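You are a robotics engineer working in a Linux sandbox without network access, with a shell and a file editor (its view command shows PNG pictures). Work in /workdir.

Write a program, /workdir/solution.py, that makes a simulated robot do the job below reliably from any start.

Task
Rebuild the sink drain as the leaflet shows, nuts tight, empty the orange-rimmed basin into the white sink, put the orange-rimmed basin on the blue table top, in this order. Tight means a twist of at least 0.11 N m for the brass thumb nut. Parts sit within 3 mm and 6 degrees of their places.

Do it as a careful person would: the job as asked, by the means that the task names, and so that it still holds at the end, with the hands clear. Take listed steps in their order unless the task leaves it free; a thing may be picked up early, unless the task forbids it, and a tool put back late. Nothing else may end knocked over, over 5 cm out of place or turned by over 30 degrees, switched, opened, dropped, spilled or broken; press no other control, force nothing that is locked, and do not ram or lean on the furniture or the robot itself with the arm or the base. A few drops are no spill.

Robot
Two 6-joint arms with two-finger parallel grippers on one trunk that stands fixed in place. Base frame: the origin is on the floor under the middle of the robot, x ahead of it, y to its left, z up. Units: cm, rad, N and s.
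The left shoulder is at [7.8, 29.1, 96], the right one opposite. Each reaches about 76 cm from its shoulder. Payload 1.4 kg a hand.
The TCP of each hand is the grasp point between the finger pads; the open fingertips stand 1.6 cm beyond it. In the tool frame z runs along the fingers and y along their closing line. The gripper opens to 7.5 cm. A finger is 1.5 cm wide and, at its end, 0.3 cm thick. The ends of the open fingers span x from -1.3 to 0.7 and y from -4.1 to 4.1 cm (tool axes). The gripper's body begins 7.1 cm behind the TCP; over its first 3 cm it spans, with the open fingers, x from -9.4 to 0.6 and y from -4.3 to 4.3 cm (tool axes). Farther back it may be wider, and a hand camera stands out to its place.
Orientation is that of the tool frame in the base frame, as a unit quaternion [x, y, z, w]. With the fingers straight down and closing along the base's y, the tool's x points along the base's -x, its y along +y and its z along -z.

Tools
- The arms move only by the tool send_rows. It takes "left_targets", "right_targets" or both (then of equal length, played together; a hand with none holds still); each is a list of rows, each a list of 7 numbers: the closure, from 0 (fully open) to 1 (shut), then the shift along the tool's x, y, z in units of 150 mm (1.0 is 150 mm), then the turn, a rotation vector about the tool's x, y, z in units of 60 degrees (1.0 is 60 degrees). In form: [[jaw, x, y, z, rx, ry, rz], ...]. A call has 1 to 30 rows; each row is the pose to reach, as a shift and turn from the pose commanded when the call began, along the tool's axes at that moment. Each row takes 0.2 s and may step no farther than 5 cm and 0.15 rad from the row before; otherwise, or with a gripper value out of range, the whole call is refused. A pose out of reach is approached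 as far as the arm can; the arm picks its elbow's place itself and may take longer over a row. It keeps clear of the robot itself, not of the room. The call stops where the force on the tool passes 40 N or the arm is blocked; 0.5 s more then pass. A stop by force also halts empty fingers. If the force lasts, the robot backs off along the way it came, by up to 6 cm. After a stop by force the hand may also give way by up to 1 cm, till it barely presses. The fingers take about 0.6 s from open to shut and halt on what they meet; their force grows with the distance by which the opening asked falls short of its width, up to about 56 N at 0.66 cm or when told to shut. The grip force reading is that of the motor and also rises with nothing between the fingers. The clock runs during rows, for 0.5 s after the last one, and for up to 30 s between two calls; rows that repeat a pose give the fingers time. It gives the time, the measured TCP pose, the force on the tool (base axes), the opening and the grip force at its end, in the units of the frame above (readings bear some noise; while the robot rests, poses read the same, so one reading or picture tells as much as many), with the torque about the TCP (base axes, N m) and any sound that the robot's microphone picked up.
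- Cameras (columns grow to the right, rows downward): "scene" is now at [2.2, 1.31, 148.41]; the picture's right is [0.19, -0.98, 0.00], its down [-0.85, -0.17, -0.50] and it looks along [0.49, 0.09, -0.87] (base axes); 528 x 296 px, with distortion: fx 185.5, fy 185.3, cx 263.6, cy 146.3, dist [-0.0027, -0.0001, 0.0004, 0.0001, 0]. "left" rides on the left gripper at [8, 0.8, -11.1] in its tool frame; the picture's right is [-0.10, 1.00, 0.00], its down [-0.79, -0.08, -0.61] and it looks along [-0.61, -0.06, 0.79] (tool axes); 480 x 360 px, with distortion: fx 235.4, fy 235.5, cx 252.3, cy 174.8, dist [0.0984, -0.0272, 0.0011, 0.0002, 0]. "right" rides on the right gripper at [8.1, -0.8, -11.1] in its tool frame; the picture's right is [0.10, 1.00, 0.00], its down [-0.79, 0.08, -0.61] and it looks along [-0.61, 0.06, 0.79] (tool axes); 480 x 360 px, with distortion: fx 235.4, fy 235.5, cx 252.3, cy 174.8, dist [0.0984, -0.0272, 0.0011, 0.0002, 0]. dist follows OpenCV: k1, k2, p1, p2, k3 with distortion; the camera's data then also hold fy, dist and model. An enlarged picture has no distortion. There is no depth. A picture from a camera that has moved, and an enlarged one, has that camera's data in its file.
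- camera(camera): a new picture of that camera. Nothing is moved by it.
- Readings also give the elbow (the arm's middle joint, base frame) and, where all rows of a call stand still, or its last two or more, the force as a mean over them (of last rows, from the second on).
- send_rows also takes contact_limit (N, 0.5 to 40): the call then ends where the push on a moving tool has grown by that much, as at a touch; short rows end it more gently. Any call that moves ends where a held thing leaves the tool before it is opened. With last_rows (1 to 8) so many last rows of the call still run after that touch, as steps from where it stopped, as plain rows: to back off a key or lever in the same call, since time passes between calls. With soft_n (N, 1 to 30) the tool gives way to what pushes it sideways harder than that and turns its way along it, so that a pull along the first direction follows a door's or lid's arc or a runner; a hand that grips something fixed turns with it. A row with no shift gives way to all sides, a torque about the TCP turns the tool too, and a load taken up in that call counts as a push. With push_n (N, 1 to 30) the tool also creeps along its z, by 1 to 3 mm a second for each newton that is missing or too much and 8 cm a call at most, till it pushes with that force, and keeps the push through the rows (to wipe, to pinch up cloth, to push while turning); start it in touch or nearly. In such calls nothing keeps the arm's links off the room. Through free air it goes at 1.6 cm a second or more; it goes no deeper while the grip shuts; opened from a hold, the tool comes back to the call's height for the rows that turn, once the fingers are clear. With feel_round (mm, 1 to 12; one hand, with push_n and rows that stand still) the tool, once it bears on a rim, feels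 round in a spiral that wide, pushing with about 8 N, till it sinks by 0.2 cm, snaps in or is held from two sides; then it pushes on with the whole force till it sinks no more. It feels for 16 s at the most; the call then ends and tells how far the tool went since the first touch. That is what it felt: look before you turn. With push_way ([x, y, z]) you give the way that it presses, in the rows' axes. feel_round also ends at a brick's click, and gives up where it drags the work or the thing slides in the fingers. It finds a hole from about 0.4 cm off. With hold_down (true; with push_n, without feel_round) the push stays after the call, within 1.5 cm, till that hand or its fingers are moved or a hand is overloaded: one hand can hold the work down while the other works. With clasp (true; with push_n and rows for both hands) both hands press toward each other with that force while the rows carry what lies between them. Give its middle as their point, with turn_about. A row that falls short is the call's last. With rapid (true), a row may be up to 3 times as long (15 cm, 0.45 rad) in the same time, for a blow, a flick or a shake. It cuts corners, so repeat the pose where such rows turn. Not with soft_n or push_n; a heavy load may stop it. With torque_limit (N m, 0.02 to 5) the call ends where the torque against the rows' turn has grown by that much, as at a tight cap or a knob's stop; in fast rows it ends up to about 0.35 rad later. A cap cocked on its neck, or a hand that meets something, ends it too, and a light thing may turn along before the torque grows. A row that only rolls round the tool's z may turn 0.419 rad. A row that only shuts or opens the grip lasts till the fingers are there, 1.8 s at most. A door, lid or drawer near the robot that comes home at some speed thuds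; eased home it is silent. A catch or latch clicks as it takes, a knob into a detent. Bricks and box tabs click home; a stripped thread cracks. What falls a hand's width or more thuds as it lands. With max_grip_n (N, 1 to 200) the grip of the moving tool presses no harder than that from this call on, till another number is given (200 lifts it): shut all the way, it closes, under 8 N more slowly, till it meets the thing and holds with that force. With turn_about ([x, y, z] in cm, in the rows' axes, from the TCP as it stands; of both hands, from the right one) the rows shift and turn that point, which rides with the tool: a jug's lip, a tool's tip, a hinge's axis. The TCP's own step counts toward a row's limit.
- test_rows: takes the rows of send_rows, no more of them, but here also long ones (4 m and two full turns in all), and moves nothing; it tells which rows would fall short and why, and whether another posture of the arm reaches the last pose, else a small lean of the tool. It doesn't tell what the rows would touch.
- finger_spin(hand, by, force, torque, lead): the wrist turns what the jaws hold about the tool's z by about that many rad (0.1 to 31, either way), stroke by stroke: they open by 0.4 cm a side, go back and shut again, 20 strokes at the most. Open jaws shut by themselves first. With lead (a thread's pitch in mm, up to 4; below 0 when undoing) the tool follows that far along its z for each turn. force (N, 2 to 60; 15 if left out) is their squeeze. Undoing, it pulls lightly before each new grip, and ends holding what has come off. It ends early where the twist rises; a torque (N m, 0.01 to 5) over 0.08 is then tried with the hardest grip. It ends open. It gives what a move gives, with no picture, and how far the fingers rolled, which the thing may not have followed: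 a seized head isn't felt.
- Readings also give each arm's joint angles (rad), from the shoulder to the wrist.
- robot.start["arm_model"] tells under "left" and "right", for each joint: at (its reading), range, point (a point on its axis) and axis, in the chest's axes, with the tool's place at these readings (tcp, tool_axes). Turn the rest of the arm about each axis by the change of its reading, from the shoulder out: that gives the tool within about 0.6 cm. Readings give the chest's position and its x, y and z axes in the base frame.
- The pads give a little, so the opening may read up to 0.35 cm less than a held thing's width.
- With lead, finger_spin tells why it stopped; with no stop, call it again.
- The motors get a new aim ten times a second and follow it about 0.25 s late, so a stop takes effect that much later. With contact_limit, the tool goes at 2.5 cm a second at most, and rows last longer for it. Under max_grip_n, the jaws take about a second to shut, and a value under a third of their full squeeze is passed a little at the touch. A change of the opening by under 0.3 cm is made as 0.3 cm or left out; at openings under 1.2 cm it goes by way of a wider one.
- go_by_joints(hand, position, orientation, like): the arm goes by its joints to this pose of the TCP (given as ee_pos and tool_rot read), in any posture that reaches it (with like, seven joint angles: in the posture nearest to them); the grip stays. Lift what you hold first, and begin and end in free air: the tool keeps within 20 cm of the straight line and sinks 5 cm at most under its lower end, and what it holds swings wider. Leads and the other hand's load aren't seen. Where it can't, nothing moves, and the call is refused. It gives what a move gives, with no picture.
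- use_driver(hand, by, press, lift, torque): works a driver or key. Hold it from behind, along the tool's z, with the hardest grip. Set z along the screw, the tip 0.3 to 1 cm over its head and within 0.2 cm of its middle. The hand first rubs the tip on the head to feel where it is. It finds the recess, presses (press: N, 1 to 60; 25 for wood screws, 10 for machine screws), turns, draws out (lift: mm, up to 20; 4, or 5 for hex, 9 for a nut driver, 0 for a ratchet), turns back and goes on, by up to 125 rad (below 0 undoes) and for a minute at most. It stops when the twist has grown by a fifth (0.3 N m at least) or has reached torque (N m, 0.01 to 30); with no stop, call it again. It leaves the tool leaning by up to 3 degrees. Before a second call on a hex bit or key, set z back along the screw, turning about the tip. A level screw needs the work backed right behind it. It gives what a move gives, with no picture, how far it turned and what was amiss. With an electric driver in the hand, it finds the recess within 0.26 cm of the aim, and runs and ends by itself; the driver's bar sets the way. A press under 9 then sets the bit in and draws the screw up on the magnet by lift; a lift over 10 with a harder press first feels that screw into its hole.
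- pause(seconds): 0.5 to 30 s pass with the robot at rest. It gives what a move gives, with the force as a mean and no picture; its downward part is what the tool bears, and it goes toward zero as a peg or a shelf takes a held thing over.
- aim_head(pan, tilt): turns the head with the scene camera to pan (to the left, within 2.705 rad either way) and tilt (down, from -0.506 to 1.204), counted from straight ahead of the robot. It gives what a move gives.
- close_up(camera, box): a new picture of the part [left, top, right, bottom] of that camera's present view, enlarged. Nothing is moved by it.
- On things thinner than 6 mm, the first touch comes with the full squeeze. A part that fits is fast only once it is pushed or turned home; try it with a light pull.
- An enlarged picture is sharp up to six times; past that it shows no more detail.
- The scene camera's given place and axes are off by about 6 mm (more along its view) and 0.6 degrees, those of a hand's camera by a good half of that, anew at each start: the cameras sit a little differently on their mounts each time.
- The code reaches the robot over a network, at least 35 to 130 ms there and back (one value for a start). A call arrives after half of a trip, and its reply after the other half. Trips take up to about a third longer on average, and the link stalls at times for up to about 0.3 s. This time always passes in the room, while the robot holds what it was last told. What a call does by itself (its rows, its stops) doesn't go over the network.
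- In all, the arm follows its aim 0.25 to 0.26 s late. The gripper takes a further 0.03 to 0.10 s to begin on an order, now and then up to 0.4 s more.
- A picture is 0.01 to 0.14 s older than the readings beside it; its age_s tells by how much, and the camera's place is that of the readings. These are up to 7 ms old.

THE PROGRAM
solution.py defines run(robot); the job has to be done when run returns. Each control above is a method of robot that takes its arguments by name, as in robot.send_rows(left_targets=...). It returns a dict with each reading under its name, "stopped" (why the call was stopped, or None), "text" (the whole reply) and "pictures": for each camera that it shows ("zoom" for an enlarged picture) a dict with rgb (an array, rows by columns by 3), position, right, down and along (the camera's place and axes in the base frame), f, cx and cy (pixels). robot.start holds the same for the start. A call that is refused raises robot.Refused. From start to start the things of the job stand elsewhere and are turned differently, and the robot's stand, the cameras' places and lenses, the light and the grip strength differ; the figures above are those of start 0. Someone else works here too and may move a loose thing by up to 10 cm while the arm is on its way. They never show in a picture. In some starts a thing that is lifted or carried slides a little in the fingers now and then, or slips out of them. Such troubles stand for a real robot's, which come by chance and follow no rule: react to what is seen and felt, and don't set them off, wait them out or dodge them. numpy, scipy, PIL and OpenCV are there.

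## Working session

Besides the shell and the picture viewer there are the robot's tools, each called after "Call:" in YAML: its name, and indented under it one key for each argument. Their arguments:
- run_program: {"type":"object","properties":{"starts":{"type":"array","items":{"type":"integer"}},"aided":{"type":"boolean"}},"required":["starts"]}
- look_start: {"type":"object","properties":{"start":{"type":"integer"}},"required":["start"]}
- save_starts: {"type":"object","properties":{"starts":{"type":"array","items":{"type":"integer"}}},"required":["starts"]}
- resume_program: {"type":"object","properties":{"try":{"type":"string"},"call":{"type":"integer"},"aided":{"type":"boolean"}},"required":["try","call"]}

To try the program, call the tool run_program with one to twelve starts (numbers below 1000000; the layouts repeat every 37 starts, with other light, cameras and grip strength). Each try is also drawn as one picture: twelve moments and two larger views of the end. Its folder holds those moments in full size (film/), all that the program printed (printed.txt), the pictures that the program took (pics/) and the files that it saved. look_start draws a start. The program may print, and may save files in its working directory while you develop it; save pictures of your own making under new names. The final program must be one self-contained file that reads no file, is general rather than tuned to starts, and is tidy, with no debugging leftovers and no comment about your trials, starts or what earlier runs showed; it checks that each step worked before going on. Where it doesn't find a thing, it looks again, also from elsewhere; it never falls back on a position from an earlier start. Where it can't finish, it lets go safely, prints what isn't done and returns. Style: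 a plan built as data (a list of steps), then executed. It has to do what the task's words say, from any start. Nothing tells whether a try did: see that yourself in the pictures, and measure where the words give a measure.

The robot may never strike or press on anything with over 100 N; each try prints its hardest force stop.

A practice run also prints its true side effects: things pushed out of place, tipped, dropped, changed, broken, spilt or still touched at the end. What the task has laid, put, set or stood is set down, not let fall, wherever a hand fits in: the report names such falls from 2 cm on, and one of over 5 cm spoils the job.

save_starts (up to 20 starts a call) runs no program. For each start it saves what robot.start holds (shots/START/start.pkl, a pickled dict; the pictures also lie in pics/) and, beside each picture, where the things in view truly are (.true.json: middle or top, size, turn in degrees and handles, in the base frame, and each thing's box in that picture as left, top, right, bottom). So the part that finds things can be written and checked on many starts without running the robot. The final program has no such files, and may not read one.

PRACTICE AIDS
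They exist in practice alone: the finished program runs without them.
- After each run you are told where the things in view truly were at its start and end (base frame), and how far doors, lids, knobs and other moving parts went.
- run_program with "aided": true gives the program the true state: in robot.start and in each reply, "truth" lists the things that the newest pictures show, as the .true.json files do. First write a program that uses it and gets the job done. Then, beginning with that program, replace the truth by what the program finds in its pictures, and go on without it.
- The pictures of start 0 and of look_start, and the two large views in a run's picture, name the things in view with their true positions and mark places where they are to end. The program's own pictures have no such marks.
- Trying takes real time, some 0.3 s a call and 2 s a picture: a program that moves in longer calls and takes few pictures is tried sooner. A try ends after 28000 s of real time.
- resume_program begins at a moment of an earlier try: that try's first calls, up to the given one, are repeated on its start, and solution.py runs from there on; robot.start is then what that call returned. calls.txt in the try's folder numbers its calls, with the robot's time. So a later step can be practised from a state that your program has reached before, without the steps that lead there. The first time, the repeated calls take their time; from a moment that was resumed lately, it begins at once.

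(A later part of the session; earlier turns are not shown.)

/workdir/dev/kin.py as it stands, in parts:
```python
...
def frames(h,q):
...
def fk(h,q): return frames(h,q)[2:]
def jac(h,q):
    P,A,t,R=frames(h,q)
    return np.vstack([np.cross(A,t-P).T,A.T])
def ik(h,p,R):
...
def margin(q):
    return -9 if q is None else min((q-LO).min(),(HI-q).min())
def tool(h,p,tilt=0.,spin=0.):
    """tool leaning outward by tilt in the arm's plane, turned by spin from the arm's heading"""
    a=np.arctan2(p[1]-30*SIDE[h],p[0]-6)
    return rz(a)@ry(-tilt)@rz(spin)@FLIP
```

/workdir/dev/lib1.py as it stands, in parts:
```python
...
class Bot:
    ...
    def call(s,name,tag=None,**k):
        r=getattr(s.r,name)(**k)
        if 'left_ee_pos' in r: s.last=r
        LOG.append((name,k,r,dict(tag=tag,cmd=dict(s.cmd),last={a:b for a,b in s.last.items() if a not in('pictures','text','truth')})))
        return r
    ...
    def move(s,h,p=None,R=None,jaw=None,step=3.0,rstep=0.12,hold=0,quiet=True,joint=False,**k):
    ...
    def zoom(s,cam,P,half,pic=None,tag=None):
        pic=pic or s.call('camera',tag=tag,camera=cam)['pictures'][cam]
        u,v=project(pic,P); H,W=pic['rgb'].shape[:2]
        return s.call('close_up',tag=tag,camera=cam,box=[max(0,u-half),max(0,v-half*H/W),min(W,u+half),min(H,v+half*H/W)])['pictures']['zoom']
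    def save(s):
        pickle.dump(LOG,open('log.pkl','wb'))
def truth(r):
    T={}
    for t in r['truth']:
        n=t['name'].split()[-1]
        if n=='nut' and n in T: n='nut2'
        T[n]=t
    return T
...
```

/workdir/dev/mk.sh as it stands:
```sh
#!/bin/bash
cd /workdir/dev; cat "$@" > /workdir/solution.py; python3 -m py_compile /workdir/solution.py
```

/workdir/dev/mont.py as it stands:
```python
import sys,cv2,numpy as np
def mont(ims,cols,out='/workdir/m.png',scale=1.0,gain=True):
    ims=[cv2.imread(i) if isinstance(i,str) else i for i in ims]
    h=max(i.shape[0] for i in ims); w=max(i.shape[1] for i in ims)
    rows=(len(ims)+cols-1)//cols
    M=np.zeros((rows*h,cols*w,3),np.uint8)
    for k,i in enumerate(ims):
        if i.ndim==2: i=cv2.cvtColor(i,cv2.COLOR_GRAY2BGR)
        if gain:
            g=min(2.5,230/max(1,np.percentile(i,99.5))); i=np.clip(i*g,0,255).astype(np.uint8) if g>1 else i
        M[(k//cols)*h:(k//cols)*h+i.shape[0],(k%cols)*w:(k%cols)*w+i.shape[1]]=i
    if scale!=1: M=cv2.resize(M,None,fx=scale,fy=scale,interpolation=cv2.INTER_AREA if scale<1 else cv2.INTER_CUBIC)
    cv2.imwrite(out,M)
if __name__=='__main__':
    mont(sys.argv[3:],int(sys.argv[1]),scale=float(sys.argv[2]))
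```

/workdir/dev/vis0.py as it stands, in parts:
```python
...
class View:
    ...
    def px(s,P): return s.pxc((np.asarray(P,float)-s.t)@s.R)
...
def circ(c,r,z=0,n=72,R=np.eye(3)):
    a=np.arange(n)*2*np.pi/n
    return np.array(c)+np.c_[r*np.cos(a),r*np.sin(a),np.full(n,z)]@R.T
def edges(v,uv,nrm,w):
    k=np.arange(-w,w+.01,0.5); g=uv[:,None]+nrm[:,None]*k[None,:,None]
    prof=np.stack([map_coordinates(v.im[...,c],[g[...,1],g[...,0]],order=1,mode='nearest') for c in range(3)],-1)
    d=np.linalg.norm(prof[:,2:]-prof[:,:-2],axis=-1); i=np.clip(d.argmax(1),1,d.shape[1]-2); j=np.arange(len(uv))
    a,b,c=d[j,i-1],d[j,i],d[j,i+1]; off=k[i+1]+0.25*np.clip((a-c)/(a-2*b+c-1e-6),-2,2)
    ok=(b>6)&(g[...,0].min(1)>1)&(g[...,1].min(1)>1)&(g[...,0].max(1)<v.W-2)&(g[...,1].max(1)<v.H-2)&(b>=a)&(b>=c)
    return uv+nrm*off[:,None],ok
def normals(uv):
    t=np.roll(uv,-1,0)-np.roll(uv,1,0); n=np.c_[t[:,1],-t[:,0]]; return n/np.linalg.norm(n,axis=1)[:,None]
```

View /workdir/m.png

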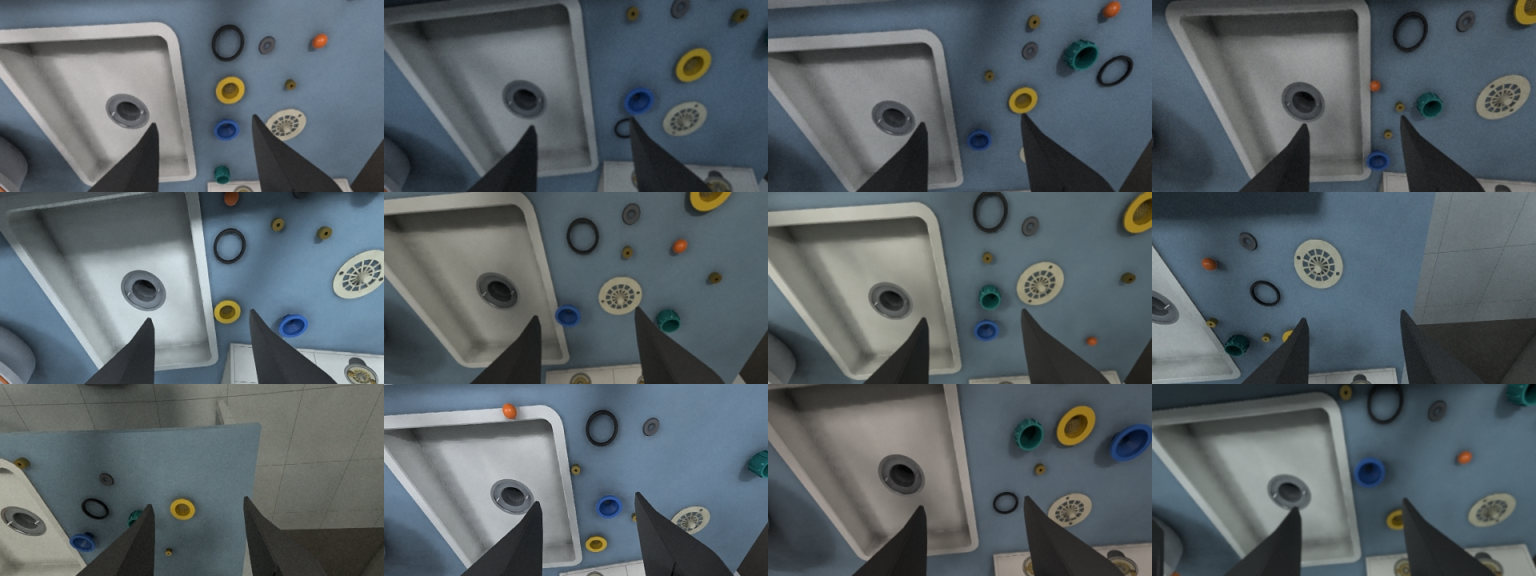

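```bash
cd /workdir/dev; cat > vis1.py <<'E'
from vis0 import *
def ramp(x,a,b): return np.clip((x-a)/(b-a),0,1)
def member(name,im,white):
    c=(im+3)/white; u=np.log(c[...,0]/c[...,1]); v=np.log(c[...,2]/c[...,1]); y=c.mean(-1)
    if name=='cup': return ramp(-u,0.35,0.6)*ramp(v,0.25,0.1)
    if name=='funnel': return ramp(v,0.3,0.5)
    if name=='sieve': return ramp(-v,0.3,0.6)*ramp(u,0.55,0.4)
    if name in('nut','nut2'): return ramp(-v,0.1,0.3)*ramp(u,0.55,0.4)
    if name=='ball': return ramp(u,0.2,0.5)
    if name=='grate': return ramp(v,0.03,-0.05)*ramp(y,0.3,0.45)*ramp(-v,0.5,0.35)
    if name=='ring': return ramp(y,0.3,0.18)*ramp(-u,0.4,0.25)
    if name=='drain': return ramp(y,0.8,0.65)
SH={'cup':[(2.2,4.0),(2.5,3.2),(2.5,0.5)],'funnel':[(2.8,3.4),(2.8,2.6),(1.2,0)],'sieve':[(2.8,1.5),(2.8,0.9),(1.9,0)],'grate':[(4.7,0),(4.7,0.2)],
    'ring':[(2.8,0.2),(2.8,0.6),(2.55,0.8),(2.55,0)],'nut':[(0.85,0),(0.85,1.4)],'ball':[(1.1*np.sin(a),1.1-1.1*np.cos(a)) for a in np.linspace(.1,3.04,14)],'drain':[(5.5,0)]}
SH['nut2']=SH['nut']
def outline(v,name,c,R=np.eye(3),n=48):
    M=np.vstack([circ([0,0,0],r,z,n) for r,z in SH[name]]); uv=v.px(M@R.T+c)
    i=cv2.convexHull(uv.astype(np.float32),returnPoints=False)[:,0]; h=uv[i]
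    nr=normals(h); nr*=np.sign(((h-h.mean(0))*nr).sum(1))[:,None]
    a=np.linalg.norm(h-np.roll(h,1,0),axis=1); b=np.roll(a,-1); k=np.maximum(a,b)<3*np.median(a)+1
    return M[i][k],h[k],nr[k]
def sedges(v,name,white,uv,nrm,w):
    k=np.arange(-w-2,w+2.01,0.5); g=uv[:,None]+nrm[:,None]*k[None,:,None]
    prof=cv2.remap(v.im,g[...,0].astype(np.float32),g[...,1].astype(np.float32),cv2.INTER_LINEAR,borderMode=cv2.BORDER_REPLICATE)
    m=member(name,prof,white); fin=member('ring',prof,white) if name!='ring' else 0*m
    d=np.linalg.norm(prof[:,5:-3]-prof[:,3:-5],axis=-1); sc=d*np.clip(m[:,:-8]-m[:,8:]-fin[:,8:],0,1)
    i=np.clip(sc.argmax(1),1,d.shape[1]-2); j=np.arange(len(uv))
    for _ in range(2): i=np.clip(i+(d[j,i+1]>d[j,i])-(d[j,i-1]>d[j,i]).astype(int),1,d.shape[1]-2)
    a,b,c=d[j,i-1],d[j,i],d[j,i+1]; off=k[i+4]+0.25*np.clip((a-c)/(a-2*b+c-1e-6),-1,1)
    e=uv+nrm*off[:,None]
    ok=(sc.max(1)>3)&(e.min(1)>2)&(e[:,0]<v.W-3)&(e[:,1]<v.H-3)
    return e,ok
E
cat > a2.py <<'E'
import pickle,sys
from vis1 import *
from kin import *
from mont import mont
np.set_printoptions(precision=2,suppress=True,linewidth=200)
L=pickle.load(open(sys.argv[1],'rb')); h='left'
T={}
for t in L[0][2]['truth']:
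    n=t['name'].split()[-1]
    if n=='nut' and n in T: n='nut2'
    if n in SH: T[n]=np.array(t['centre'][:2]+[74.])
white=np.array([170,177,182.]); out=[];ims=[]
for n,k,r,x in L:
    if n=='camera' and x['tag']=='cal':
        v=View(r['pictures'][h]); t0,R0=v.t.copy(),v.R.copy()
        def setp(p): v.t=t0+p[:3]; v.R=R0@Rot.from_rotvec(p[3:]).as_matrix()
        names=[m for m in T if ((T[m]-t0)@R0)[2]>5 and np.abs((T[m]-t0)@R0)[:2].max()<1.2*((T[m]-t0)@R0)[2]]
        p=np.array([0,0,0,-.05,0,0.])
        for w in(16,10,6,3,2,2):
            setp(p);O=[]
            for m in names:
                M,uv,nr=outline(v,m,T[m]); e,ok=sedges(v,m,white,uv,nr,w); ok&=e[:,1]<235
                if m=='ring': ok&=e[:,1]<135
                if m!='cup' or w>3: O.append((M[ok]+T[m],e[ok],nr[ok],m))
            if not O: break
            P,e,nr=[np.vstack([o[i] for o in O]) for i in range(3)]
            def f(p):
                setp(p); return np.r_[((v.px(P)-e)*nr).sum(1),p[:3]*0.5,p[3:]*5]
            s=least_squares(f,p,loss='cauchy',f_scale=w/4); p=s.x
        if not O: continue
        setp(p); cov=np.linalg.inv(s.jac.T@s.jac); no=sum(len(o[0])>12 for o in O)
        la=x['last']; q=ik(h,np.array(la[h+'_ee_pos']),Rot.from_quat(la[h+'_tool_rot']).as_matrix())
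        out.append(dict(q=q,t0=t0,R0=R0,t=v.t.copy(),R=v.R.copy(),O=O,no=no,view=v,qc=ik(h,*x['cmd'][h]),la=la))
        pt,Rt=fk(h,q); dR=v.R@R0.T
        if no>=4: print(no,'q',q,'dTCP',v.t+dR@(pt-t0)-pt,'rot(tool)',np.degrees(Rt.T@Rot.from_matrix(dR).as_rotvec()),'res %.2f'%np.median(np.abs(s.fun)))
pickle.dump(out,open('/tmp/cal.pkl','wb'))
E
python3 a2.py ../runs/006_start1/log.pkl
```

```text
6 q [0.26 0.41 1.9  0.78 1.57 0.01] dTCP [-0.08 -0.29  0.34] rot(tool) [ 0.98 -3.71  0.43] res 0.56
6 q [-0.43  0.39  1.81  0.96  1.58  0.  ] dTCP [ 0.04  0.48 -0.08] rot(tool) [ 1.42 -4.    0.41] res 0.38
4 q [-0.42  0.44  1.68  0.87  1.54  0.23] dTCP [-0.04  0.67  0.32] rot(tool) [ 2.18 -2.98  0.33] res 0.39
6 q [-0.24 -0.02  2.2   0.85  1.61  0.47] dTCP [0.23 0.39 0.41] rot(tool) [ 2.86 -2.76  0.13] res 0.45
5 q [-0.33  0.1   2.27  0.54  1.58 -0.14] dTCP [0.11 0.37 0.51] rot(tool) [ 0.93 -3.53  0.16] res 0.26
4 q [ 0.3   0.49  1.43  1.1   1.57 -0.  ] dTCP [-0.49 -0.2  -0.02] rot(tool) [ 0.89 -4.9   0.65] res 0.37
4 q [-0.33  0.47  1.78  0.53  1.57  0.01] dTCP [0.06 0.68 0.59] rot(tool) [ 2.37 -2.16 -0.  ] res 0.39
6 q [-0.24 -0.11  2.3   0.68  1.63 -0.66] dTCP [-0.12  0.33  0.52] rot(tool) [-1.22 -3.69  0.02] res 0.32
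4 q [-0.09  0.44  1.79  0.41  1.58 -0.6 ] dTCP [-0.05  0.13  0.99] rot(tool) [-0.19 -2.53  0.62] res 0.29
5 q [ 0.09  0.36  1.93  0.66  1.57 -0.  ] dTCP [-0.01 -0.02  0.45] rot(tool) [ 1.09 -3.87  0.27] res 0.50
4 q [ 0.04  0.14  2.25  0.25  1.57 -0.  ] dTCP [-0.25 -0.07  1.03] rot(tool) [ 0.85 -3.49  0.2 ] res 0.52
6 q [-0.02  0.18  1.89  0.92  1.63 -0.52] dTCP [-0.12  0.12  0.35] rot(tool) [-0.68 -3.93  0.04] res 0.34
4 q [ 0.15  0.66  1.42  1.04  1.57 -0.01] dTCP [-0.11 -0.05  0.09] rot(tool) [ 0.94 -3.97  0.34] res 0.42
6 q [-0.44  0.14  2.22  0.46  1.57 -0.22] dTCP [-0.03  0.61  0.71] rot(tool) [ 0.86 -2.96  0.32] res 0.45
6 q [0.32 0.02 2.24 0.69 1.57 0.  ] dTCP [-0.13 -0.48  0.62] rot(tool) [ 0.83 -3.67  0.44] res 0.41
7 q [ 0.4  -0.12  2.17  0.88  1.59  0.69] dTCP [-0.35 -0.52  0.81] rot(tool) [ 3.33 -3.    0.24] res 0.30
4 q [ 0.09 -0.1   2.39  0.22  1.57 -0.24] dTCP [-0.46 -0.1   0.93] rot(tool) [ 0.05 -4.26  0.33] res 0.51
```

```bash
cd /workdir/dev; cat > a3.py <<'E'
import pickle,sys
from vis1 import *
from kin import *
np.set_printoptions(precision=2,suppress=True,linewidth=200)
D=[d for d in pickle.load(open('/tmp/cal.pkl','rb')) if d['no']>=3]; h='left'
print(len(D))
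names=sorted({o[3] for d in D for o in d['O']})
for d in D:
    P,A,t,R=frames(h,d['q']); d['pt'],d['Rt']=t,R
    d['Rc']=R.T@d['R0']; d['tc']=R.T@(d['t0']-t)
    # lever arms of gravity
    mass=[(1,(P[1]+P[2])/2,1.4),(2,(P[2]+P[3])/2,1.0),(3,P[3],.45),(4,P[4],.4),(5,(P[4]*2+t)/3,.8)]
    d['g']=np.array([sum(np.cross(c-P[j],[0,0,-9.8*m/100])@A[j] for k,c,m in mass if k>=j) for j in range(6)])
print(D[0]['tc'],D[5]['tc'])
def run(spec):
    sizes=dict(off=6,cam=6,base=3,comp=4,baser=3,back=6,gain=6,tl=3,obj=3*len(names),link=4)
    pri=dict(off=.1,cam=np.r_[[.35]*3,[.006]*3],base=3,comp=.02,baser=.05,back=1,gain=.05,tl=2,obj=.04,link=1)
    def un(p):
        o={k:np.zeros(n) for k,n in sizes.items()};i=0
        for k in spec: o[k]=p[i:i+sizes[k]]*pri[k]; i+=sizes[k]
        return o
    def pose(d,o):
        q=d['q']+o['off']+np.r_[0,o['comp']*d['g'][1:5],0]+o['back']*(d['q']-d['qc'])+o['gain']*(d['q']-[0,.4,1.8,.7,1.57,0])
        t,R=fk(h,q); B=Rot.from_rotvec(o['baser']).as_matrix(); c=np.array([6,30,96.])
        P,A,_,_=frames(h,q); l=o['link']
        t=t+l[0]*(P[2]-P[1])/26+l[1]*(P[3]-P[2])/25+l[2]*np.cross(A[1],A[0])+l[3]*A[1]
        t=B@(t+R@o['tl']-c)+c+o['base']; R=B@R
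        return t+R@(d['tc']+o['cam'][:3]),R@d['Rc']@Rot.from_rotvec(o['cam'][3:]).as_matrix()
    def f(p):
        o=un(p);res=[]
        for d in D:
            v=d['view'];v.t,v.R=pose(d,o)
            for P,e,nr,m in d['O']:
                k=names.index(m)
                if len(P): res.append(((v.px(P[::2]+o['obj'][3*k:3*k+3])-e[::2])*nr[::2]).sum(1))
        return np.concatenate(res+[p*.5])
    s=least_squares(f,np.zeros(sum(sizes[k] for k in spec)),loss='soft_l1',f_scale=1,max_nfev=25)
    o=un(s.x); print(spec,'cost %.0f med %.2f'%(s.cost,np.median(np.abs(s.fun))))
    for k in spec:
        if k!='obj': print('   ',k,np.degrees(o[k]) if k in('off','comp','baser') else o[k]*(100 if k=='gain' else 1))
    E=np.array([np.r_[pose(d,o)[0]-d['t'],np.degrees(Rot.from_matrix(pose(d,o)[1]@d['R'].T).as_rotvec())] for d in D if d['no']>=4]); print('    rms',np.sqrt((E**2).mean(0)))
for spec in eval(sys.argv[1]): run(spec)
E
time python3 a3.py "[['off','cam','obj'],['off','cam','obj','base'],['off','cam','obj','comp'],['off','cam','obj','base','comp'],['off','cam','obj','base','comp','back'],['off','cam','obj','base','comp','gain','baser','tl','link']]"
```

```text
21
[  8.15   0.74 -11.11] [  7.99   0.73 -11.05]
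['off', 'cam', 'obj'] cost 694 med 0.52
    off [-0.32  0.63 -0.96 -2.91 -0.53 -0.46]
    cam [ 0.27 -0.1  -0.43 -0.01 -0.   -0.  ]
    rms [1.44 0.28 0.26 0.62 0.57 0.32]
['off', 'cam', 'obj', 'base'] cost 557 med 0.52
    off [-0.05  0.81 -0.84 -3.18 -0.55 -0.4 ]
    cam [ 0.22 -0.1  -0.43 -0.   -0.   -0.  ]
    base [-1.56  0.2   0.36]
    rms [0.21 0.22 0.41 0.61 0.62 0.14]
['off', 'cam', 'obj', 'comp'] cost 650 med 0.52
    off [-0.34 -1.45  0.41 -2.53 -0.54 -0.46]
    cam [ 0.12 -0.09 -0.07 -0.   -0.   -0.  ]
    comp [ 0.1  -0.14  0.62  1.  ]
    rms [1.28 0.28 0.29 0.6  0.5  0.33]
['off', 'cam', 'obj', 'base', 'comp'] cost 540 med 0.52
    off [-0.08 -0.89  0.11 -2.59 -0.55 -0.44]
    cam [ 0.13 -0.1  -0.24 -0.   -0.   -0.  ]
    base [-1.42  0.18 -0.05]
    comp [ 0.07 -0.14  0.44  0.7 ]
    rms [0.19 0.22 0.32 0.61 0.51 0.15]
['off', 'cam', 'obj', 'base', 'comp', 'back'] cost 475 med 0.49
    off [-0.08 -1.   -0.15 -2.63 -0.52 -0.37]
    cam [ 0.13 -0.05 -0.34 -0.   -0.01 -0.  ]
    base [-1.46  0.14 -0.25]
    comp [ 0.08 -0.1   0.44  0.14]
    back [ 0.25 -0.1  -0.04 -0.17 -0.12  0.2 ]
    rms [0.21 0.23 0.28 0.62 0.52 0.15]
['off', 'cam', 'obj', 'base', 'comp', 'gain', 'baser', 'tl', 'link'] cost 452 med 0.44
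    off [-0.05 -0.16  0.32 -2.52 -0.51 -0.38]
    cam [ 0.   -0.   -0.01 -0.01 -0.01 -0.  ]
    base [-1.17 -0.03 -0.64]
    comp [ 0.01 -0.26  1.1  -0.84]
    gain [ 0.57  1.92  1.46  1.05 -2.58 -0.23]
    baser [ 0.42 -0.83  0.01]
    tl [ 0.07 -0.07 -0.22]
    link [-0.58 -0.94 -0.38  0.06]
    rms [0.38 0.39 0.3  0.91 1.   0.22]
real	0m31.596s
user	0m40.001s
sys	0m0.204s
```

```bash
cd /workdir/dev
python3 - <<'E'
import pickle,cv2
from mont import mont
import numpy as np
L=pickle.load(open('/workdir/runs/007_start1/log.pkl','rb'))
ims=[]
for n,k,r,x in L:
    if n=='close_up' and x['tag'].startswith('drain'):
        im=r['pictures']['zoom']['rgb'][:,:,::-1].copy(); im=(255*(im/220.).clip(0,1)**0.7).astype(np.uint8)
        y=min(max(0,{'drain50':90,'drain65':70,'drain85':0}[x['tag']]),360-290); x0={'drain50':70,'drain65':50,'drain85':0}[x['tag']]
        ims.append(im[y:y+290,x0:x0+290])
mont(ims,3,scale=1.8,gain=False)
E
```

```text
(no output)
```

View /workdir/m.png

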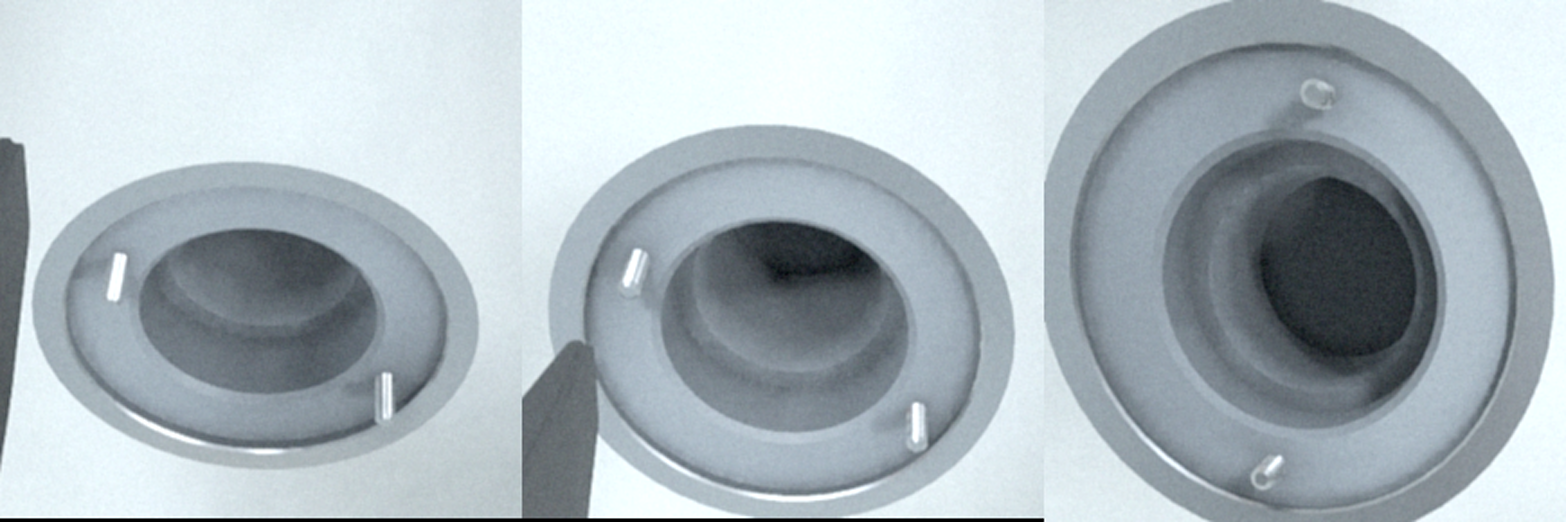

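```bash
cd /workdir/dev; cat > a4.py <<'E'
import pickle,sys
from vis1 import *
from kin import *
from mont import mont
np.set_printoptions(precision=3,suppress=True,linewidth=200)
def gedges(v,uv,nr,w): return edges(v,uv,nr,w)
L=pickle.load(open('../runs/007_start1/log.pkl','rb'))
Z={x['tag']:View(r['pictures']['zoom']) for n,k,r,x in L if n=='close_up'}
def fitc(v,r,c,ws=(25,15,8,4,2,2),name=None,white=None):
    p=np.r_[c,0,0]
    for w in ws:
        R=Rot.from_rotvec([p[3],p[4],0]).as_matrix()
        if name: M,uv,nr=outline(v,name,p[:3],R,96); e,ok=sedges(v,name,white,uv,nr,w)
        else: M=circ([0,0,0],r,0,96); uv=v.px(M@R.T+p[:3]); nr=normals(uv); e,ok=edges(v,uv,nr,w)
        f=lambda p:np.r_[((v.px(M[ok]@Rot.from_rotvec([p[3],p[4],0]).as_matrix().T+p[:3])-e[ok])*nr[ok]).sum(1),p[3:]*w*3]
        s=least_squares(f,p,loss='cauchy',f_scale=w/4); p=s.x
    return p[:3],Rot.from_rotvec([p[3],p[4],0]).as_matrix(),np.median(np.abs(s.fun)),ok.sum()
def multi(views,r,z,ws=(4,3,2,1.5),arc=None,fixz=False):
    p=np.array([r,z])
    for w in ws:
        O=[]
        for v,c,R in views:
            U=circ([0,0,0],1,0,96); uv=v.px((U*p[0]+[0,0,p[1]])@R.T+c); nr=normals(uv); e,ok=edges(v,uv,nr,w)
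            if arc:
                d=(v.t-c)@R; ok&=arc*(U[:,:2]@d[:2]/np.linalg.norm(d[:2]))>0.25
            O.append((v,c,R,U[ok],e[ok],nr[ok]))
        f=lambda p:np.concatenate([((v.px((U*p[0]+[0,0,p[1]])@R.T+c)-e)*nr).sum(1) for v,c,R,U,e,nr in O]+[[(p[1]-z)*(1000 if fixz else 1)]])
        s=least_squares(f,p,loss='cauchy',f_scale=w/4); p=s.x
    return p,np.median(np.abs(s.fun)),len(s.fun)
if __name__=='__main__':
    V=[]
    for k,px in(('drain50',(212,265)),('drain65',(194,252)),('drain85',(140,150))):
        v=Z[k]; c,R,res,n=fitc(v,5.5,v.onz(px,65),name='drain',white=np.array([200,212,215.])); print(k,c,np.degrees(Rot.from_matrix(R).as_rotvec()),res,n); V.append((v,c,R))
    print('recess top',multi(V,4.75,0,arc=1,fixz=True))
    print('chamfer top',multi(V,3.0,-0.3,arc=1,ws=(6,3,2)))
    ims=[]
    for v,c,R in V:
        im=(255*(v.rgb[:,:,::-1]/220.).clip(0,1)**0.7).astype(np.uint8); im=cv2.resize(im,None,fx=3,fy=3,interpolation=cv2.INTER_CUBIC)
        for r,z in eval(sys.argv[1]):
            for u in v.px(circ(c,r,z,36,R)): cv2.circle(im,tuple(np.int32(u*3+1)),1,(0,0,255),-1)
        u=np.int32(v.px(c)*3); im=cv2.getRectSubPix(im,(640,640),(float(u[0]),float(u[1])-20)); ims.append(im)
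    mont(ims,3,gain=False,scale=0.9)
    pts=[[(118,254),(115,302),(386,374),(385,423)],[(640,249),(629,294),(918,403),(917,449)],[(1321,94),(1314,94),(1277,459),(1263,477)]]
    for j in range(4):
        def f(P): return np.concatenate([v.px(R@P+c)-((np.array(pts[i][j])-[522*i,0])/1.8+[(70,70),(50,70),(0,0)][i]) for i,(v,c,R) in enumerate(V)])
        s=least_squares(f,np.zeros(3)); print('stud',s.x,np.hypot(*s.x[:2]),np.abs(s.fun).max())
E
python3 a4.py "[(4.75,0),(3.05,-0.25),(2.9,-.4),(2.9,-2.5),(2.5,-2.5),(2.4,-6.5)]"
```

```text
drain50 [46.005 -3.993 66.71 ] [-1.285  0.619  0.   ] 0.06060054687843348 96
drain65 [46.521 -4.434 66.317] [-1.594  6.157  0.   ] 0.4425551380345161 74
drain85 [46.71  -4.405 67.176] [-1.521  1.757  0.   ] 0.06437116105397497 79
recess top (array([ 4.744, -0.   ]), np.float64(0.3806296635300326), 57)
chamfer top (array([ 2.984, -0.599]), np.float64(0.15325032433240177), 93)
stud [ 0.518 -3.841 -0.546] 3.8757614407638474 1.909932472038662
stud [ 0.364 -3.785  1.238] 3.802381401473815 3.85002835831844
stud [-0.448  3.754 -0.295] 3.780932551113721 3.8886788156363536
stud [-0.464  3.764  1.401] 3.792137690038566 4.836208994962647
```

View /workdir/m.png

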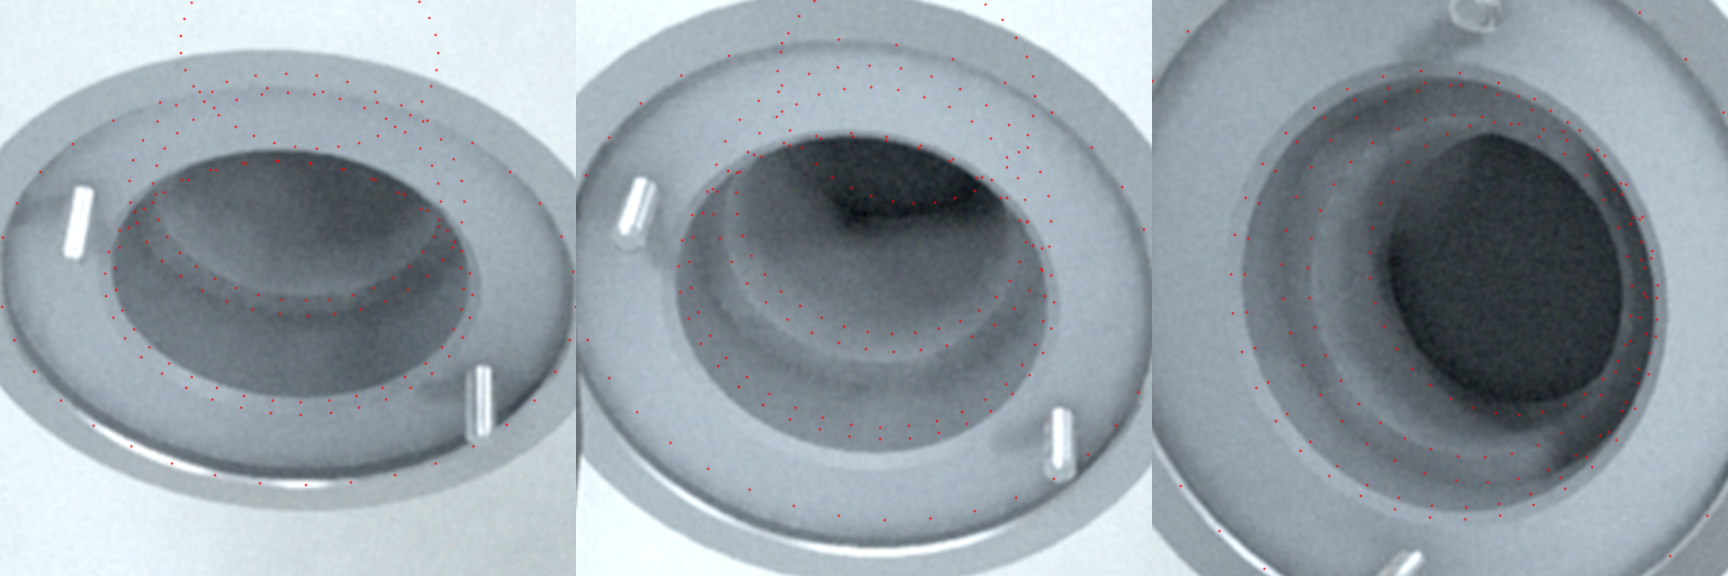

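```bash
cd /workdir/dev; cat > a5.py <<'E'
from a4 import *
V=[]
for k,c0 in(('drain50',[46.0,-4,66.7]),('drain65',None),('drain85',[46.7,-4.4,67.2])):
    v=Z[k]; c,R,res,n=fitc(v,5.5,v.onz((194,252),66.9) if c0 is None else c0,name='drain',white=np.array([200,212,215.]),ws=(12,6,4,3,2,2,2)); print(k,c,np.degrees(Rot.from_matrix(R).as_rotvec()),res,n); V.append((v,c,R))
print('bore top',multi(V,2.95,-0.5,arc=-1,ws=(5,3,2)))
print('mouth near',multi(V,3.1,-0.3,arc=1,ws=(5,3,2)))
for v,c,R in V: v.im=cv2.GaussianBlur(v.im,(0,0),1.5)*6
print('shoulder in',multi(V,2.45,-2.5,arc=-1,ws=(5,3,2)))
print('shoulder out',multi(V,2.95,-2.5,arc=-1,ws=(5,3,2)))
print('floor',multi(V[2:],2.4,-6.5,arc=-1,ws=(12,5,3,2),fixz=True))
pts=[[(118,254),(115,302),(386,374),(385,423)],[(640,249),(629,294),(918,403),(917,449)],[(1321,94),(1314,94),(1277,459),(1263,477)]]
for j in range(4):
    def f(P): return np.concatenate([v.px(R@P+c)-((np.array(pts[i][j])-[522*i,0])/1.8+[(70,70),(50,70),(0,0)][i]) for i,(v,c,R) in enumerate(V)])
    s=least_squares(f,np.zeros(3)); print('stud',s.x,np.hypot(*s.x[:2]),np.abs(s.fun).max())
T={t['name'].split()[-1]:t for t in L[0][2]['truth'][::-1]}
def top(keys,r,h):
    V=[]
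    for k,px in keys:
        v=Z[k]; px=(np.array(px)/0.9)%[480,358]; c,R,res,n=fitc(v,r,v.onz(px,74+h),ws=(16,10,6,4,3,2,2,2)); print(k,c,np.degrees(Rot.from_matrix(R).as_rotvec()),res,n); V.append((v,c,R))
    return V
V=top([('cup50',(690,183)),('cup82',(1088,180))],2.2,4); print('cup in',multi(V,1.9,0,fixz=True))
V=top([('funnel50',(236,494))],2.8,3.4); print('funnel in',multi(V,2.12,0,fixz=True),'thick',multi(V,2.8,-.8,arc=1),'inner depth',multi(V,2.12,-.8,arc=-1))
V=top([('sieve50',(204,774)),('sieve82',(630,776))],2.8,1.5); print('sieve in',multi(V,1.7,0,fixz=True),'thick',multi(V[:1],2.8,-.5,arc=1),'inner depth',multi(V,1.7,-.6,arc=-1),'floor',multi(V,1.35,-1.3,arc=-1))
V=top([('grate50',(1083,422))],4.7,.2); v,c,R=V[0]
for nm,px,z in(('hole',(1131,351),0),('hole edge',(1143,351),0),('hole',(1047,516),0),('hole edge',(1056,516),0),('knob',(1085,480),2),('knob edge',(1102,480),2),('open',(1168,432),0)):
    d=v.ray((np.array(px)/0.9)%[480,358])@R; o=(v.t-c)@R; P=o+d*(z-o[2])/d[2]; print(nm,P,np.hypot(*P[:2]))
E
python3 a5.py
```

```text
drain50 [46.007 -3.992 66.707] [-1.268  0.603  0.   ] 0.05935885517418889 96
drain65 [46.5   -4.476 66.39 ] [-2.542  5.914  0.   ] 0.4605033015590615 74
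drain85 [46.709 -4.405 67.174] [-1.531  1.711  0.   ] 0.051830815328828155 79
bore top (array([ 2.994, -0.604]), np.float64(0.09035241961373619), 81)
mouth near (array([ 2.984, -0.597]), np.float64(0.1413257538621734), 92)
shoulder in (array([ 2.524, -2.641]), np.float64(0.3443017446397193), 90)
shoulder out (array([ 3.069, -2.774]), np.float64(0.37882598447675503), 55)
floor (array([ 2.234, -6.5  ]), np.float64(0.32417119435217895), 13)
stud [ 0.517 -3.829 -0.578] 3.8633705908333886 1.5717160185642172
stud [ 0.365 -3.782  1.205] 3.7994555281382802 3.2426992359176836
stud [-0.452  3.759 -0.274] 3.785914247037104 4.348522355432181
stud [-0.466  3.758  1.423] 3.7871646401236565 5.117624317194611
cup50 [49.679 17.645 76.858] [-4.897 -1.541  0.   ] 0.4455965152816096 48
cup82 [49.595 17.006 77.436] [ -1.505 -17.573   0.   ] 0.27820255739571054 49
cup in (array([1.893, 0.   ]), np.float64(0.3412916881918316), 16)
funnel50 [57.541 22.868 77.546] [ 0.473 -0.257  0.   ] 0.3125293632604034 60
funnel in (array([2.193, 0.   ]), np.float64(0.15405034294525366), 33) thick (array([ 2.8, -0.8]), np.float64(0.0), 1) inner depth (array([ 1.971, -0.725]), np.float64(0.09867007166033281), 30)
sieve50 [38.498 47.84  75.437] [0.504 1.088 0.   ] 0.3547034735439006 81
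sieve82 [39.205 48.049 76.639] [-0.803  3.985  0.   ] 0.11886603640881238 88
sieve in (array([1.725, 0.   ]), np.float64(0.15526461348182327), 103) thick (array([3.166, 0.181]), np.float64(0.22591350198301496), 9) inner depth (array([ 1.659, -0.55 ]), np.float64(0.23005321568905335), 8) floor (array([ 1.256, -1.24 ]), np.float64(0.26424893684963635), 28)
grate50 [55.077 37.084 73.617] [0.178 3.785 0.   ] 0.13653939286396216 88
hole [-3.747  1.19   0.   ] 3.9316932064557792
hole edge [-3.759  1.564  0.   ] 4.071593376700301
hole [ 3.745 -1.197  0.   ] 3.93180696846907
hole edge [ 3.737 -0.814 -0.   ] 3.824663862214125
knob [-0.255 -0.031  2.   ] 0.25679177419819965
knob edge [-0.269  0.556  2.   ] 0.6175863236018831
open [-0.728  3.02   0.   ] 3.1069069779110667
```

```bash
cd /workdir/dev; cat > t4.py <<'E'
def run(robot):
    b=Bot(robot); h='left'
    try:
        T=truth(robot.start)
        b.move('right',[20,-52,100],tool('right',[20,-52,100]),joint=True)
        b.call('aim_head',pan=-0.6,tilt=0.85)
        pic=b.call('camera',camera='scene')['pictures']['scene']
        b.zoom('scene',T['basin']['centre'],95,pic=pic,tag='basin')
        b.move('right',[25,-35,96],tool('right',[25,-35,96]),joint=True)
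        b.call('camera',camera='right',tag='basin')
        b.call('aim_head',pan=0.3,tilt=0.6)
        p=np.array([48,12,120.])
        for sp,j in ((0,0.6),(-np.pi/2,0.6),(0,1)):
            R=tool(h,p,1.9,sp)
            b.move(h,p,R,joint=True,jaw=j,hold=3,quiet=False)
            pic=b.call('camera',camera='scene')['pictures']['scene']
            b.zoom('scene',p-R[:,2]*4,70,pic=pic,tag='hand')
            b.zoom('scene',p-R[:,2]*1,44,pic=pic,tag='hand')
    finally:
        b.save()
E
./mk.sh kin.py lib1.py t4.py
```

```text
(no output)
```

Call:
run_program:
  starts: [1]
  aided: true

```text
start 1: the program ran to its end; ended at 27 s after 19 calls; force stops 0; side effects: none; picture: runs/008_start1/film.png
truly, at the start (base frame, cm): teal trap cup middle [49.6, 16.8, 76.0], turned -38.0 degrees; orange float ball middle [44.6, 33.5, 75.1], turned -16.0 degrees; black seal ring middle [40.5, 25.5, 74.4], turned 169.0 degrees; blue dip funnel middle [58.5, 22.4, 75.7], turned -53.0 degrees; yellow hair sieve middle [39.5, 48.7, 74.7], turned 149.0 degrees; cream drain grate middle [55.4, 37.0, 75.1], turned -18.0 degrees; brass thumb nut middle [36.7, 35.5, 74.7], turned -50.0 degrees; brass thumb nut middle [31.3, 21.0, 74.7], turned -17.0 degrees; orange-rimmed basin middle [52.6, -47.5, 79.8], turned -40.0 degrees; blue table top top [57.9, -5.0, 74.0], turned -90.0 degrees; grey ball rest middle [30.9, 28.0, 74.2], turned -90.0 degrees
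truly, at the end (base frame, cm): teal trap cup middle [49.6, 16.8, 76.0], turned -38.0 degrees; orange float ball middle [44.6, 33.5, 75.1], turned -16.0 degrees; black seal ring middle [40.5, 25.5, 74.4], turned 169.0 degrees; blue dip funnel middle [58.5, 22.4, 75.7], turned -53.0 degrees; yellow hair sieve middle [39.5, 48.7, 74.7], turned 149.0 degrees; cream drain grate middle [55.4, 37.0, 75.1], turned -18.0 degrees; brass thumb nut middle [36.7, 35.5, 74.7], turned -50.0 degrees; brass thumb nut middle [31.3, 21.0, 74.7], turned -17.0 degrees; orange-rimmed basin middle [52.6, -47.5, 79.8], turned -40.0 degrees; blue table top top [57.9, -5.0, 74.0], turned -90.0 degrees
16.3 left at [ 47.94  12.01 119.93] err [-0.06  0.01 -0.07] rot [ 0.26  0.12 -0.08] F [0.3, -0.3, -0.4] gap 3.04 0.0 
21.4 left at [ 48.02  11.98 120.16] err [ 0.02 -0.02  0.16] rot [-0.42 -0.04 -0.1 ] F [0.0, 0.3, -0.1] gap 3.04 0.1 
26.6 left at [ 47.95  11.99 119.79] err [-0.05 -0.01 -0.21] rot [ 0.16  0.13 -0.02] F [0.3, -0.7, -0.8] gap 0.0 36.6
```

```bash
cd /workdir/dev; python3 - <<'E'
import pickle,cv2
from mont import mont
from vis0 import *
from kin import *
L=pickle.load(open('/workdir/runs/008_start1/log.pkl','rb'))
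ims=[]
for n,k,r,x in L:
    if n=='close_up' or (n=='camera' and x['tag']):
        v=View(list(r['pictures'].values())[0]); im=(255*(v.rgb[:,:,::-1]/200.).clip(0,1)**(0.6 if x['tag']=='hand' else 1)).astype(np.uint8)
        if x['tag']=='hand':
            la=x['last'];p=np.array(la['left_ee_pos']);R=Rot.from_quat(la['left_tool_rot']).as_matrix()
            print(v.f,np.linalg.norm(p-v.t),(v.t-p)@R)
            for a in range(-14,3):
                for bb in range(-10,11):
                    P=[0,bb,a] if abs(((v.t-p)@R)[0])>abs(((v.t-p)@R)[1]) else [bb,0,a]
                    cv2.circle(im,tuple(np.int32(v.px(p+R@P).round())),1 if a and bb else 2,(0,0,255) if a%5 or bb%5 else (0,255,0),-1)
        ims.append(im[:296])
mont([ims[i] for i in (0,2,4,6,3,5)],3,gain=False)
E
```

```text
[943.6 943.6] 55.018516882954955 [-42.24022063 -25.648008   -24.18637315]
[1502.5 1502.5] 55.018516882954955 [-42.24022063 -25.648008   -24.18637315]
[943.6 943.6] 54.942808446602 [-25.97165257  41.98557354 -24.11217694]
[1502.5 1502.5] 54.942808446602 [-25.97165257  41.98557354 -24.11217694]
[943.6 943.6] 55.10513315472525 [-42.35689337 -25.64302731 -24.1847976 ]
[1502.5 1502.5] 55.10513315472525 [-42.35689337 -25.64302731 -24.1847976 ]
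```

View /workdir/m.png

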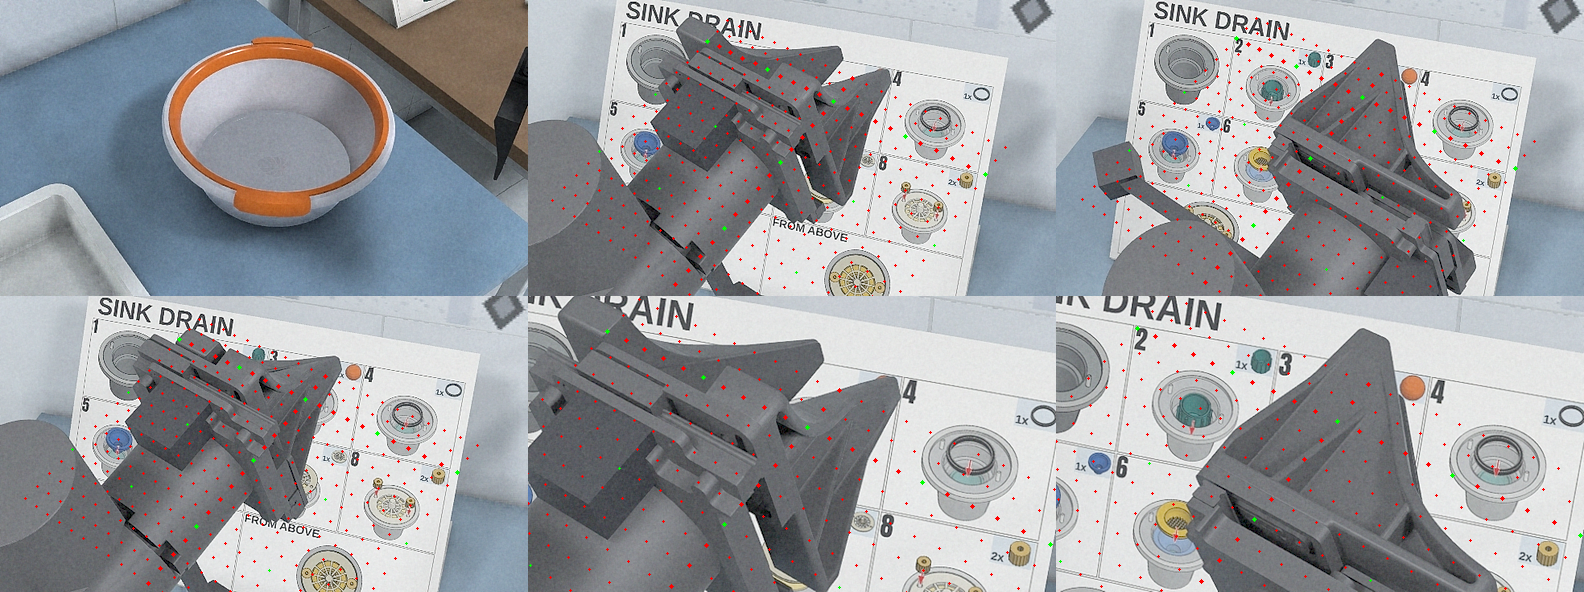

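```bash
cd /workdir/dev; cat > t4.py <<'E'
def run(robot):
    b=Bot(robot); h='left'
    try:
        b.move('right',[25,-35,96],tool('right',[25,-35,96]),joint=True)
        b.call('aim_head',pan=0.0,tilt=0.7)
        cam=b.call('camera',camera='scene')['pictures']['scene']['position']
        p=np.array([42,4,120.]); d=(p-cam)/np.linalg.norm(p-cam)
        for ax,j in ((1,0.6),(0,0.6),(0,1)):
            best=(-9,)
            for a in np.linspace(0,6.28,72):
              for sg in (1,-1):
                e=np.cross(d,[0,0,1]);e/=np.linalg.norm(e); z=e*np.cos(a)+np.cross(d,e)*np.sin(a)
                R=np.c_[sg*d,np.cross(z,sg*d),z] if ax==0 else np.c_[np.cross(sg*d,z),sg*d,z]
                if ax==0 and sg<0: continue
                m=margin(ik(h,p,R))
                if m>best[0]: best=(m,R)
            print(best)
            R=best[1]
            b.move(h,p,R,joint=True,jaw=j,hold=3,quiet=False)
            pic=b.call('camera',camera='scene')['pictures']['scene']
            b.zoom('scene',p-R[:,2]*6,100,pic=pic,tag='hand')
            b.zoom('scene',p-R[:,2]*2,50,pic=pic,tag='hand')
    finally:
        b.save()
E
./mk.sh kin.py lib1.py t4.py
```

```text
(no output)
```

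Call:
run_program:
  starts: [1]

```text
start 1: the program ran to its end; ended at 17 s after 15 calls; force stops 0; side effects: none; picture: runs/009_start1/film.png
truly, at the start (base frame, cm): teal trap cup middle [49.6, 16.8, 76.0], turned -38.0 degrees; orange float ball middle [44.6, 33.5, 75.1], turned -16.0 degrees; black seal ring middle [40.5, 25.5, 74.4], turned 169.0 degrees; blue dip funnel middle [58.5, 22.4, 75.7], turned -53.0 degrees; yellow hair sieve middle [39.5, 48.7, 74.7], turned 149.0 degrees; cream drain grate middle [55.4, 37.0, 75.1], turned -18.0 degrees; brass thumb nut middle [36.7, 35.5, 74.7], turned -50.0 degrees; brass thumb nut middle [31.3, 21.0, 74.7], turned -17.0 degrees; orange-rimmed basin middle [52.6, -47.5, 79.8], turned -40.0 degrees; blue table top top [57.9, -5.0, 74.0], turned -90.0 degrees; grey ball rest middle [30.9, 28.0, 74.2], turned -90.0 degrees
truly, at the end (base frame, cm): teal trap cup middle [49.6, 16.8, 76.0], turned -38.0 degrees; orange float ball middle [44.6, 33.5, 75.1], turned -16.0 degrees; black seal ring middle [40.5, 25.5, 74.4], turned 169.0 degrees; blue dip funnel middle [58.5, 22.4, 75.7], turned -53.0 degrees; yellow hair sieve middle [39.5, 48.7, 74.7], turned 149.0 degrees; cream drain grate middle [55.4, 37.0, 75.1], turned -18.0 degrees; brass thumb nut middle [36.7, 35.5, 74.7], turned -50.0 degrees; brass thumb nut middle [31.3, 21.0, 74.7], turned -17.0 degrees; orange-rimmed basin middle [52.6, -47.5, 79.8], turned -40.0 degrees; blue table top top [57.9, -5.0, 74.0], turned -90.0 degrees
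(np.float64(0.5614250345604992), array([[-0.56,  0.77,  0.32],
       [-0.41,  0.08, -0.91],
       [-0.72, -0.64,  0.27]]))
10.1 left at [ 42.29   4.14 120.15] err [0.29 0.14 0.15] rot [-0.05 -0.23  0.31] F [1.0, 0.0, -0.9] gap 3.04 0.0 
(np.float64(0.6359469864115852), array([[ 0.77,  0.58,  0.27],
       [ 0.08,  0.33, -0.94],
       [-0.64,  0.74,  0.2 ]]))
15.3 left at [ 42.07   4.01 120.07] err [0.07 0.01 0.07] rot [-0.02 -0.19  0.14] F [0.2, -0.2, 0.2] gap 3.04 0.0 
(np.float64(0.6359469864115852), array([[ 0.77,  0.58,  0.27],
       [ 0.08,  0.33, -0.94],
       [-0.64,  0.74,  0.2 ]]))
17.2 left at [ 42.05   4.04 119.94] err [ 0.05  0.04 -0.06] rot [ 0.03 -0.15  0.02] F [0.5, -0.2, -0.3] gap 0.0 36.9
```

```bash
cd /workdir/dev; python3 - <<'E'
import pickle,cv2,glob
from mont import mont
from vis0 import *
from kin import *
L=pickle.load(open(sorted(glob.glob('/workdir/runs/*/log.pkl'))[-1],'rb'))
ims=[]
for n,k,r,x in L:
    if n=='close_up':
        v=View(list(r['pictures'].values())[0]); im=(255*(v.rgb[:,:,::-1]/200.).clip(0,1)**0.6).astype(np.uint8)
        la=x['last'];p=np.array(la['left_ee_pos']);R=Rot.from_quat(la['left_tool_rot']).as_matrix()
        o=(v.t-p)@R; big=v.f[0]<1000; S=20 if big else 45
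        a,bb=np.meshgrid((np.arange(520)-(330 if big and abs(o[1])>abs(o[0]) else 300 if abs(o[1])>abs(o[0]) else 260))/S,(np.arange(440)-(370 if big else 330))/S)
        P=np.stack([0*a,a,bb],-1) if abs(o[0])>abs(o[1]) else np.stack([a,0*a+np.sign(o[1])*1.5,bb],-1)
        uv=v.px(p+P@R.T).astype(np.float32); im=cv2.remap(im,uv[...,0],uv[...,1],cv2.INTER_LINEAR)
        g=(np.abs(a-a.round())<.5/S)&(np.abs(bb-bb.round())<1.5/S)|(np.abs(a-a.round())<1.5/S)&(np.abs(bb-bb.round())<.5/S)
        im[g]=(0,0,255); im[g&((a.round()==0)|(bb.round()==0))]=(0,255,0)
        ims.append(im)
mont([ims[i] for i in (0,2,4,1,3,5)],3,gain=False)
E
```

```text
(no output)
```

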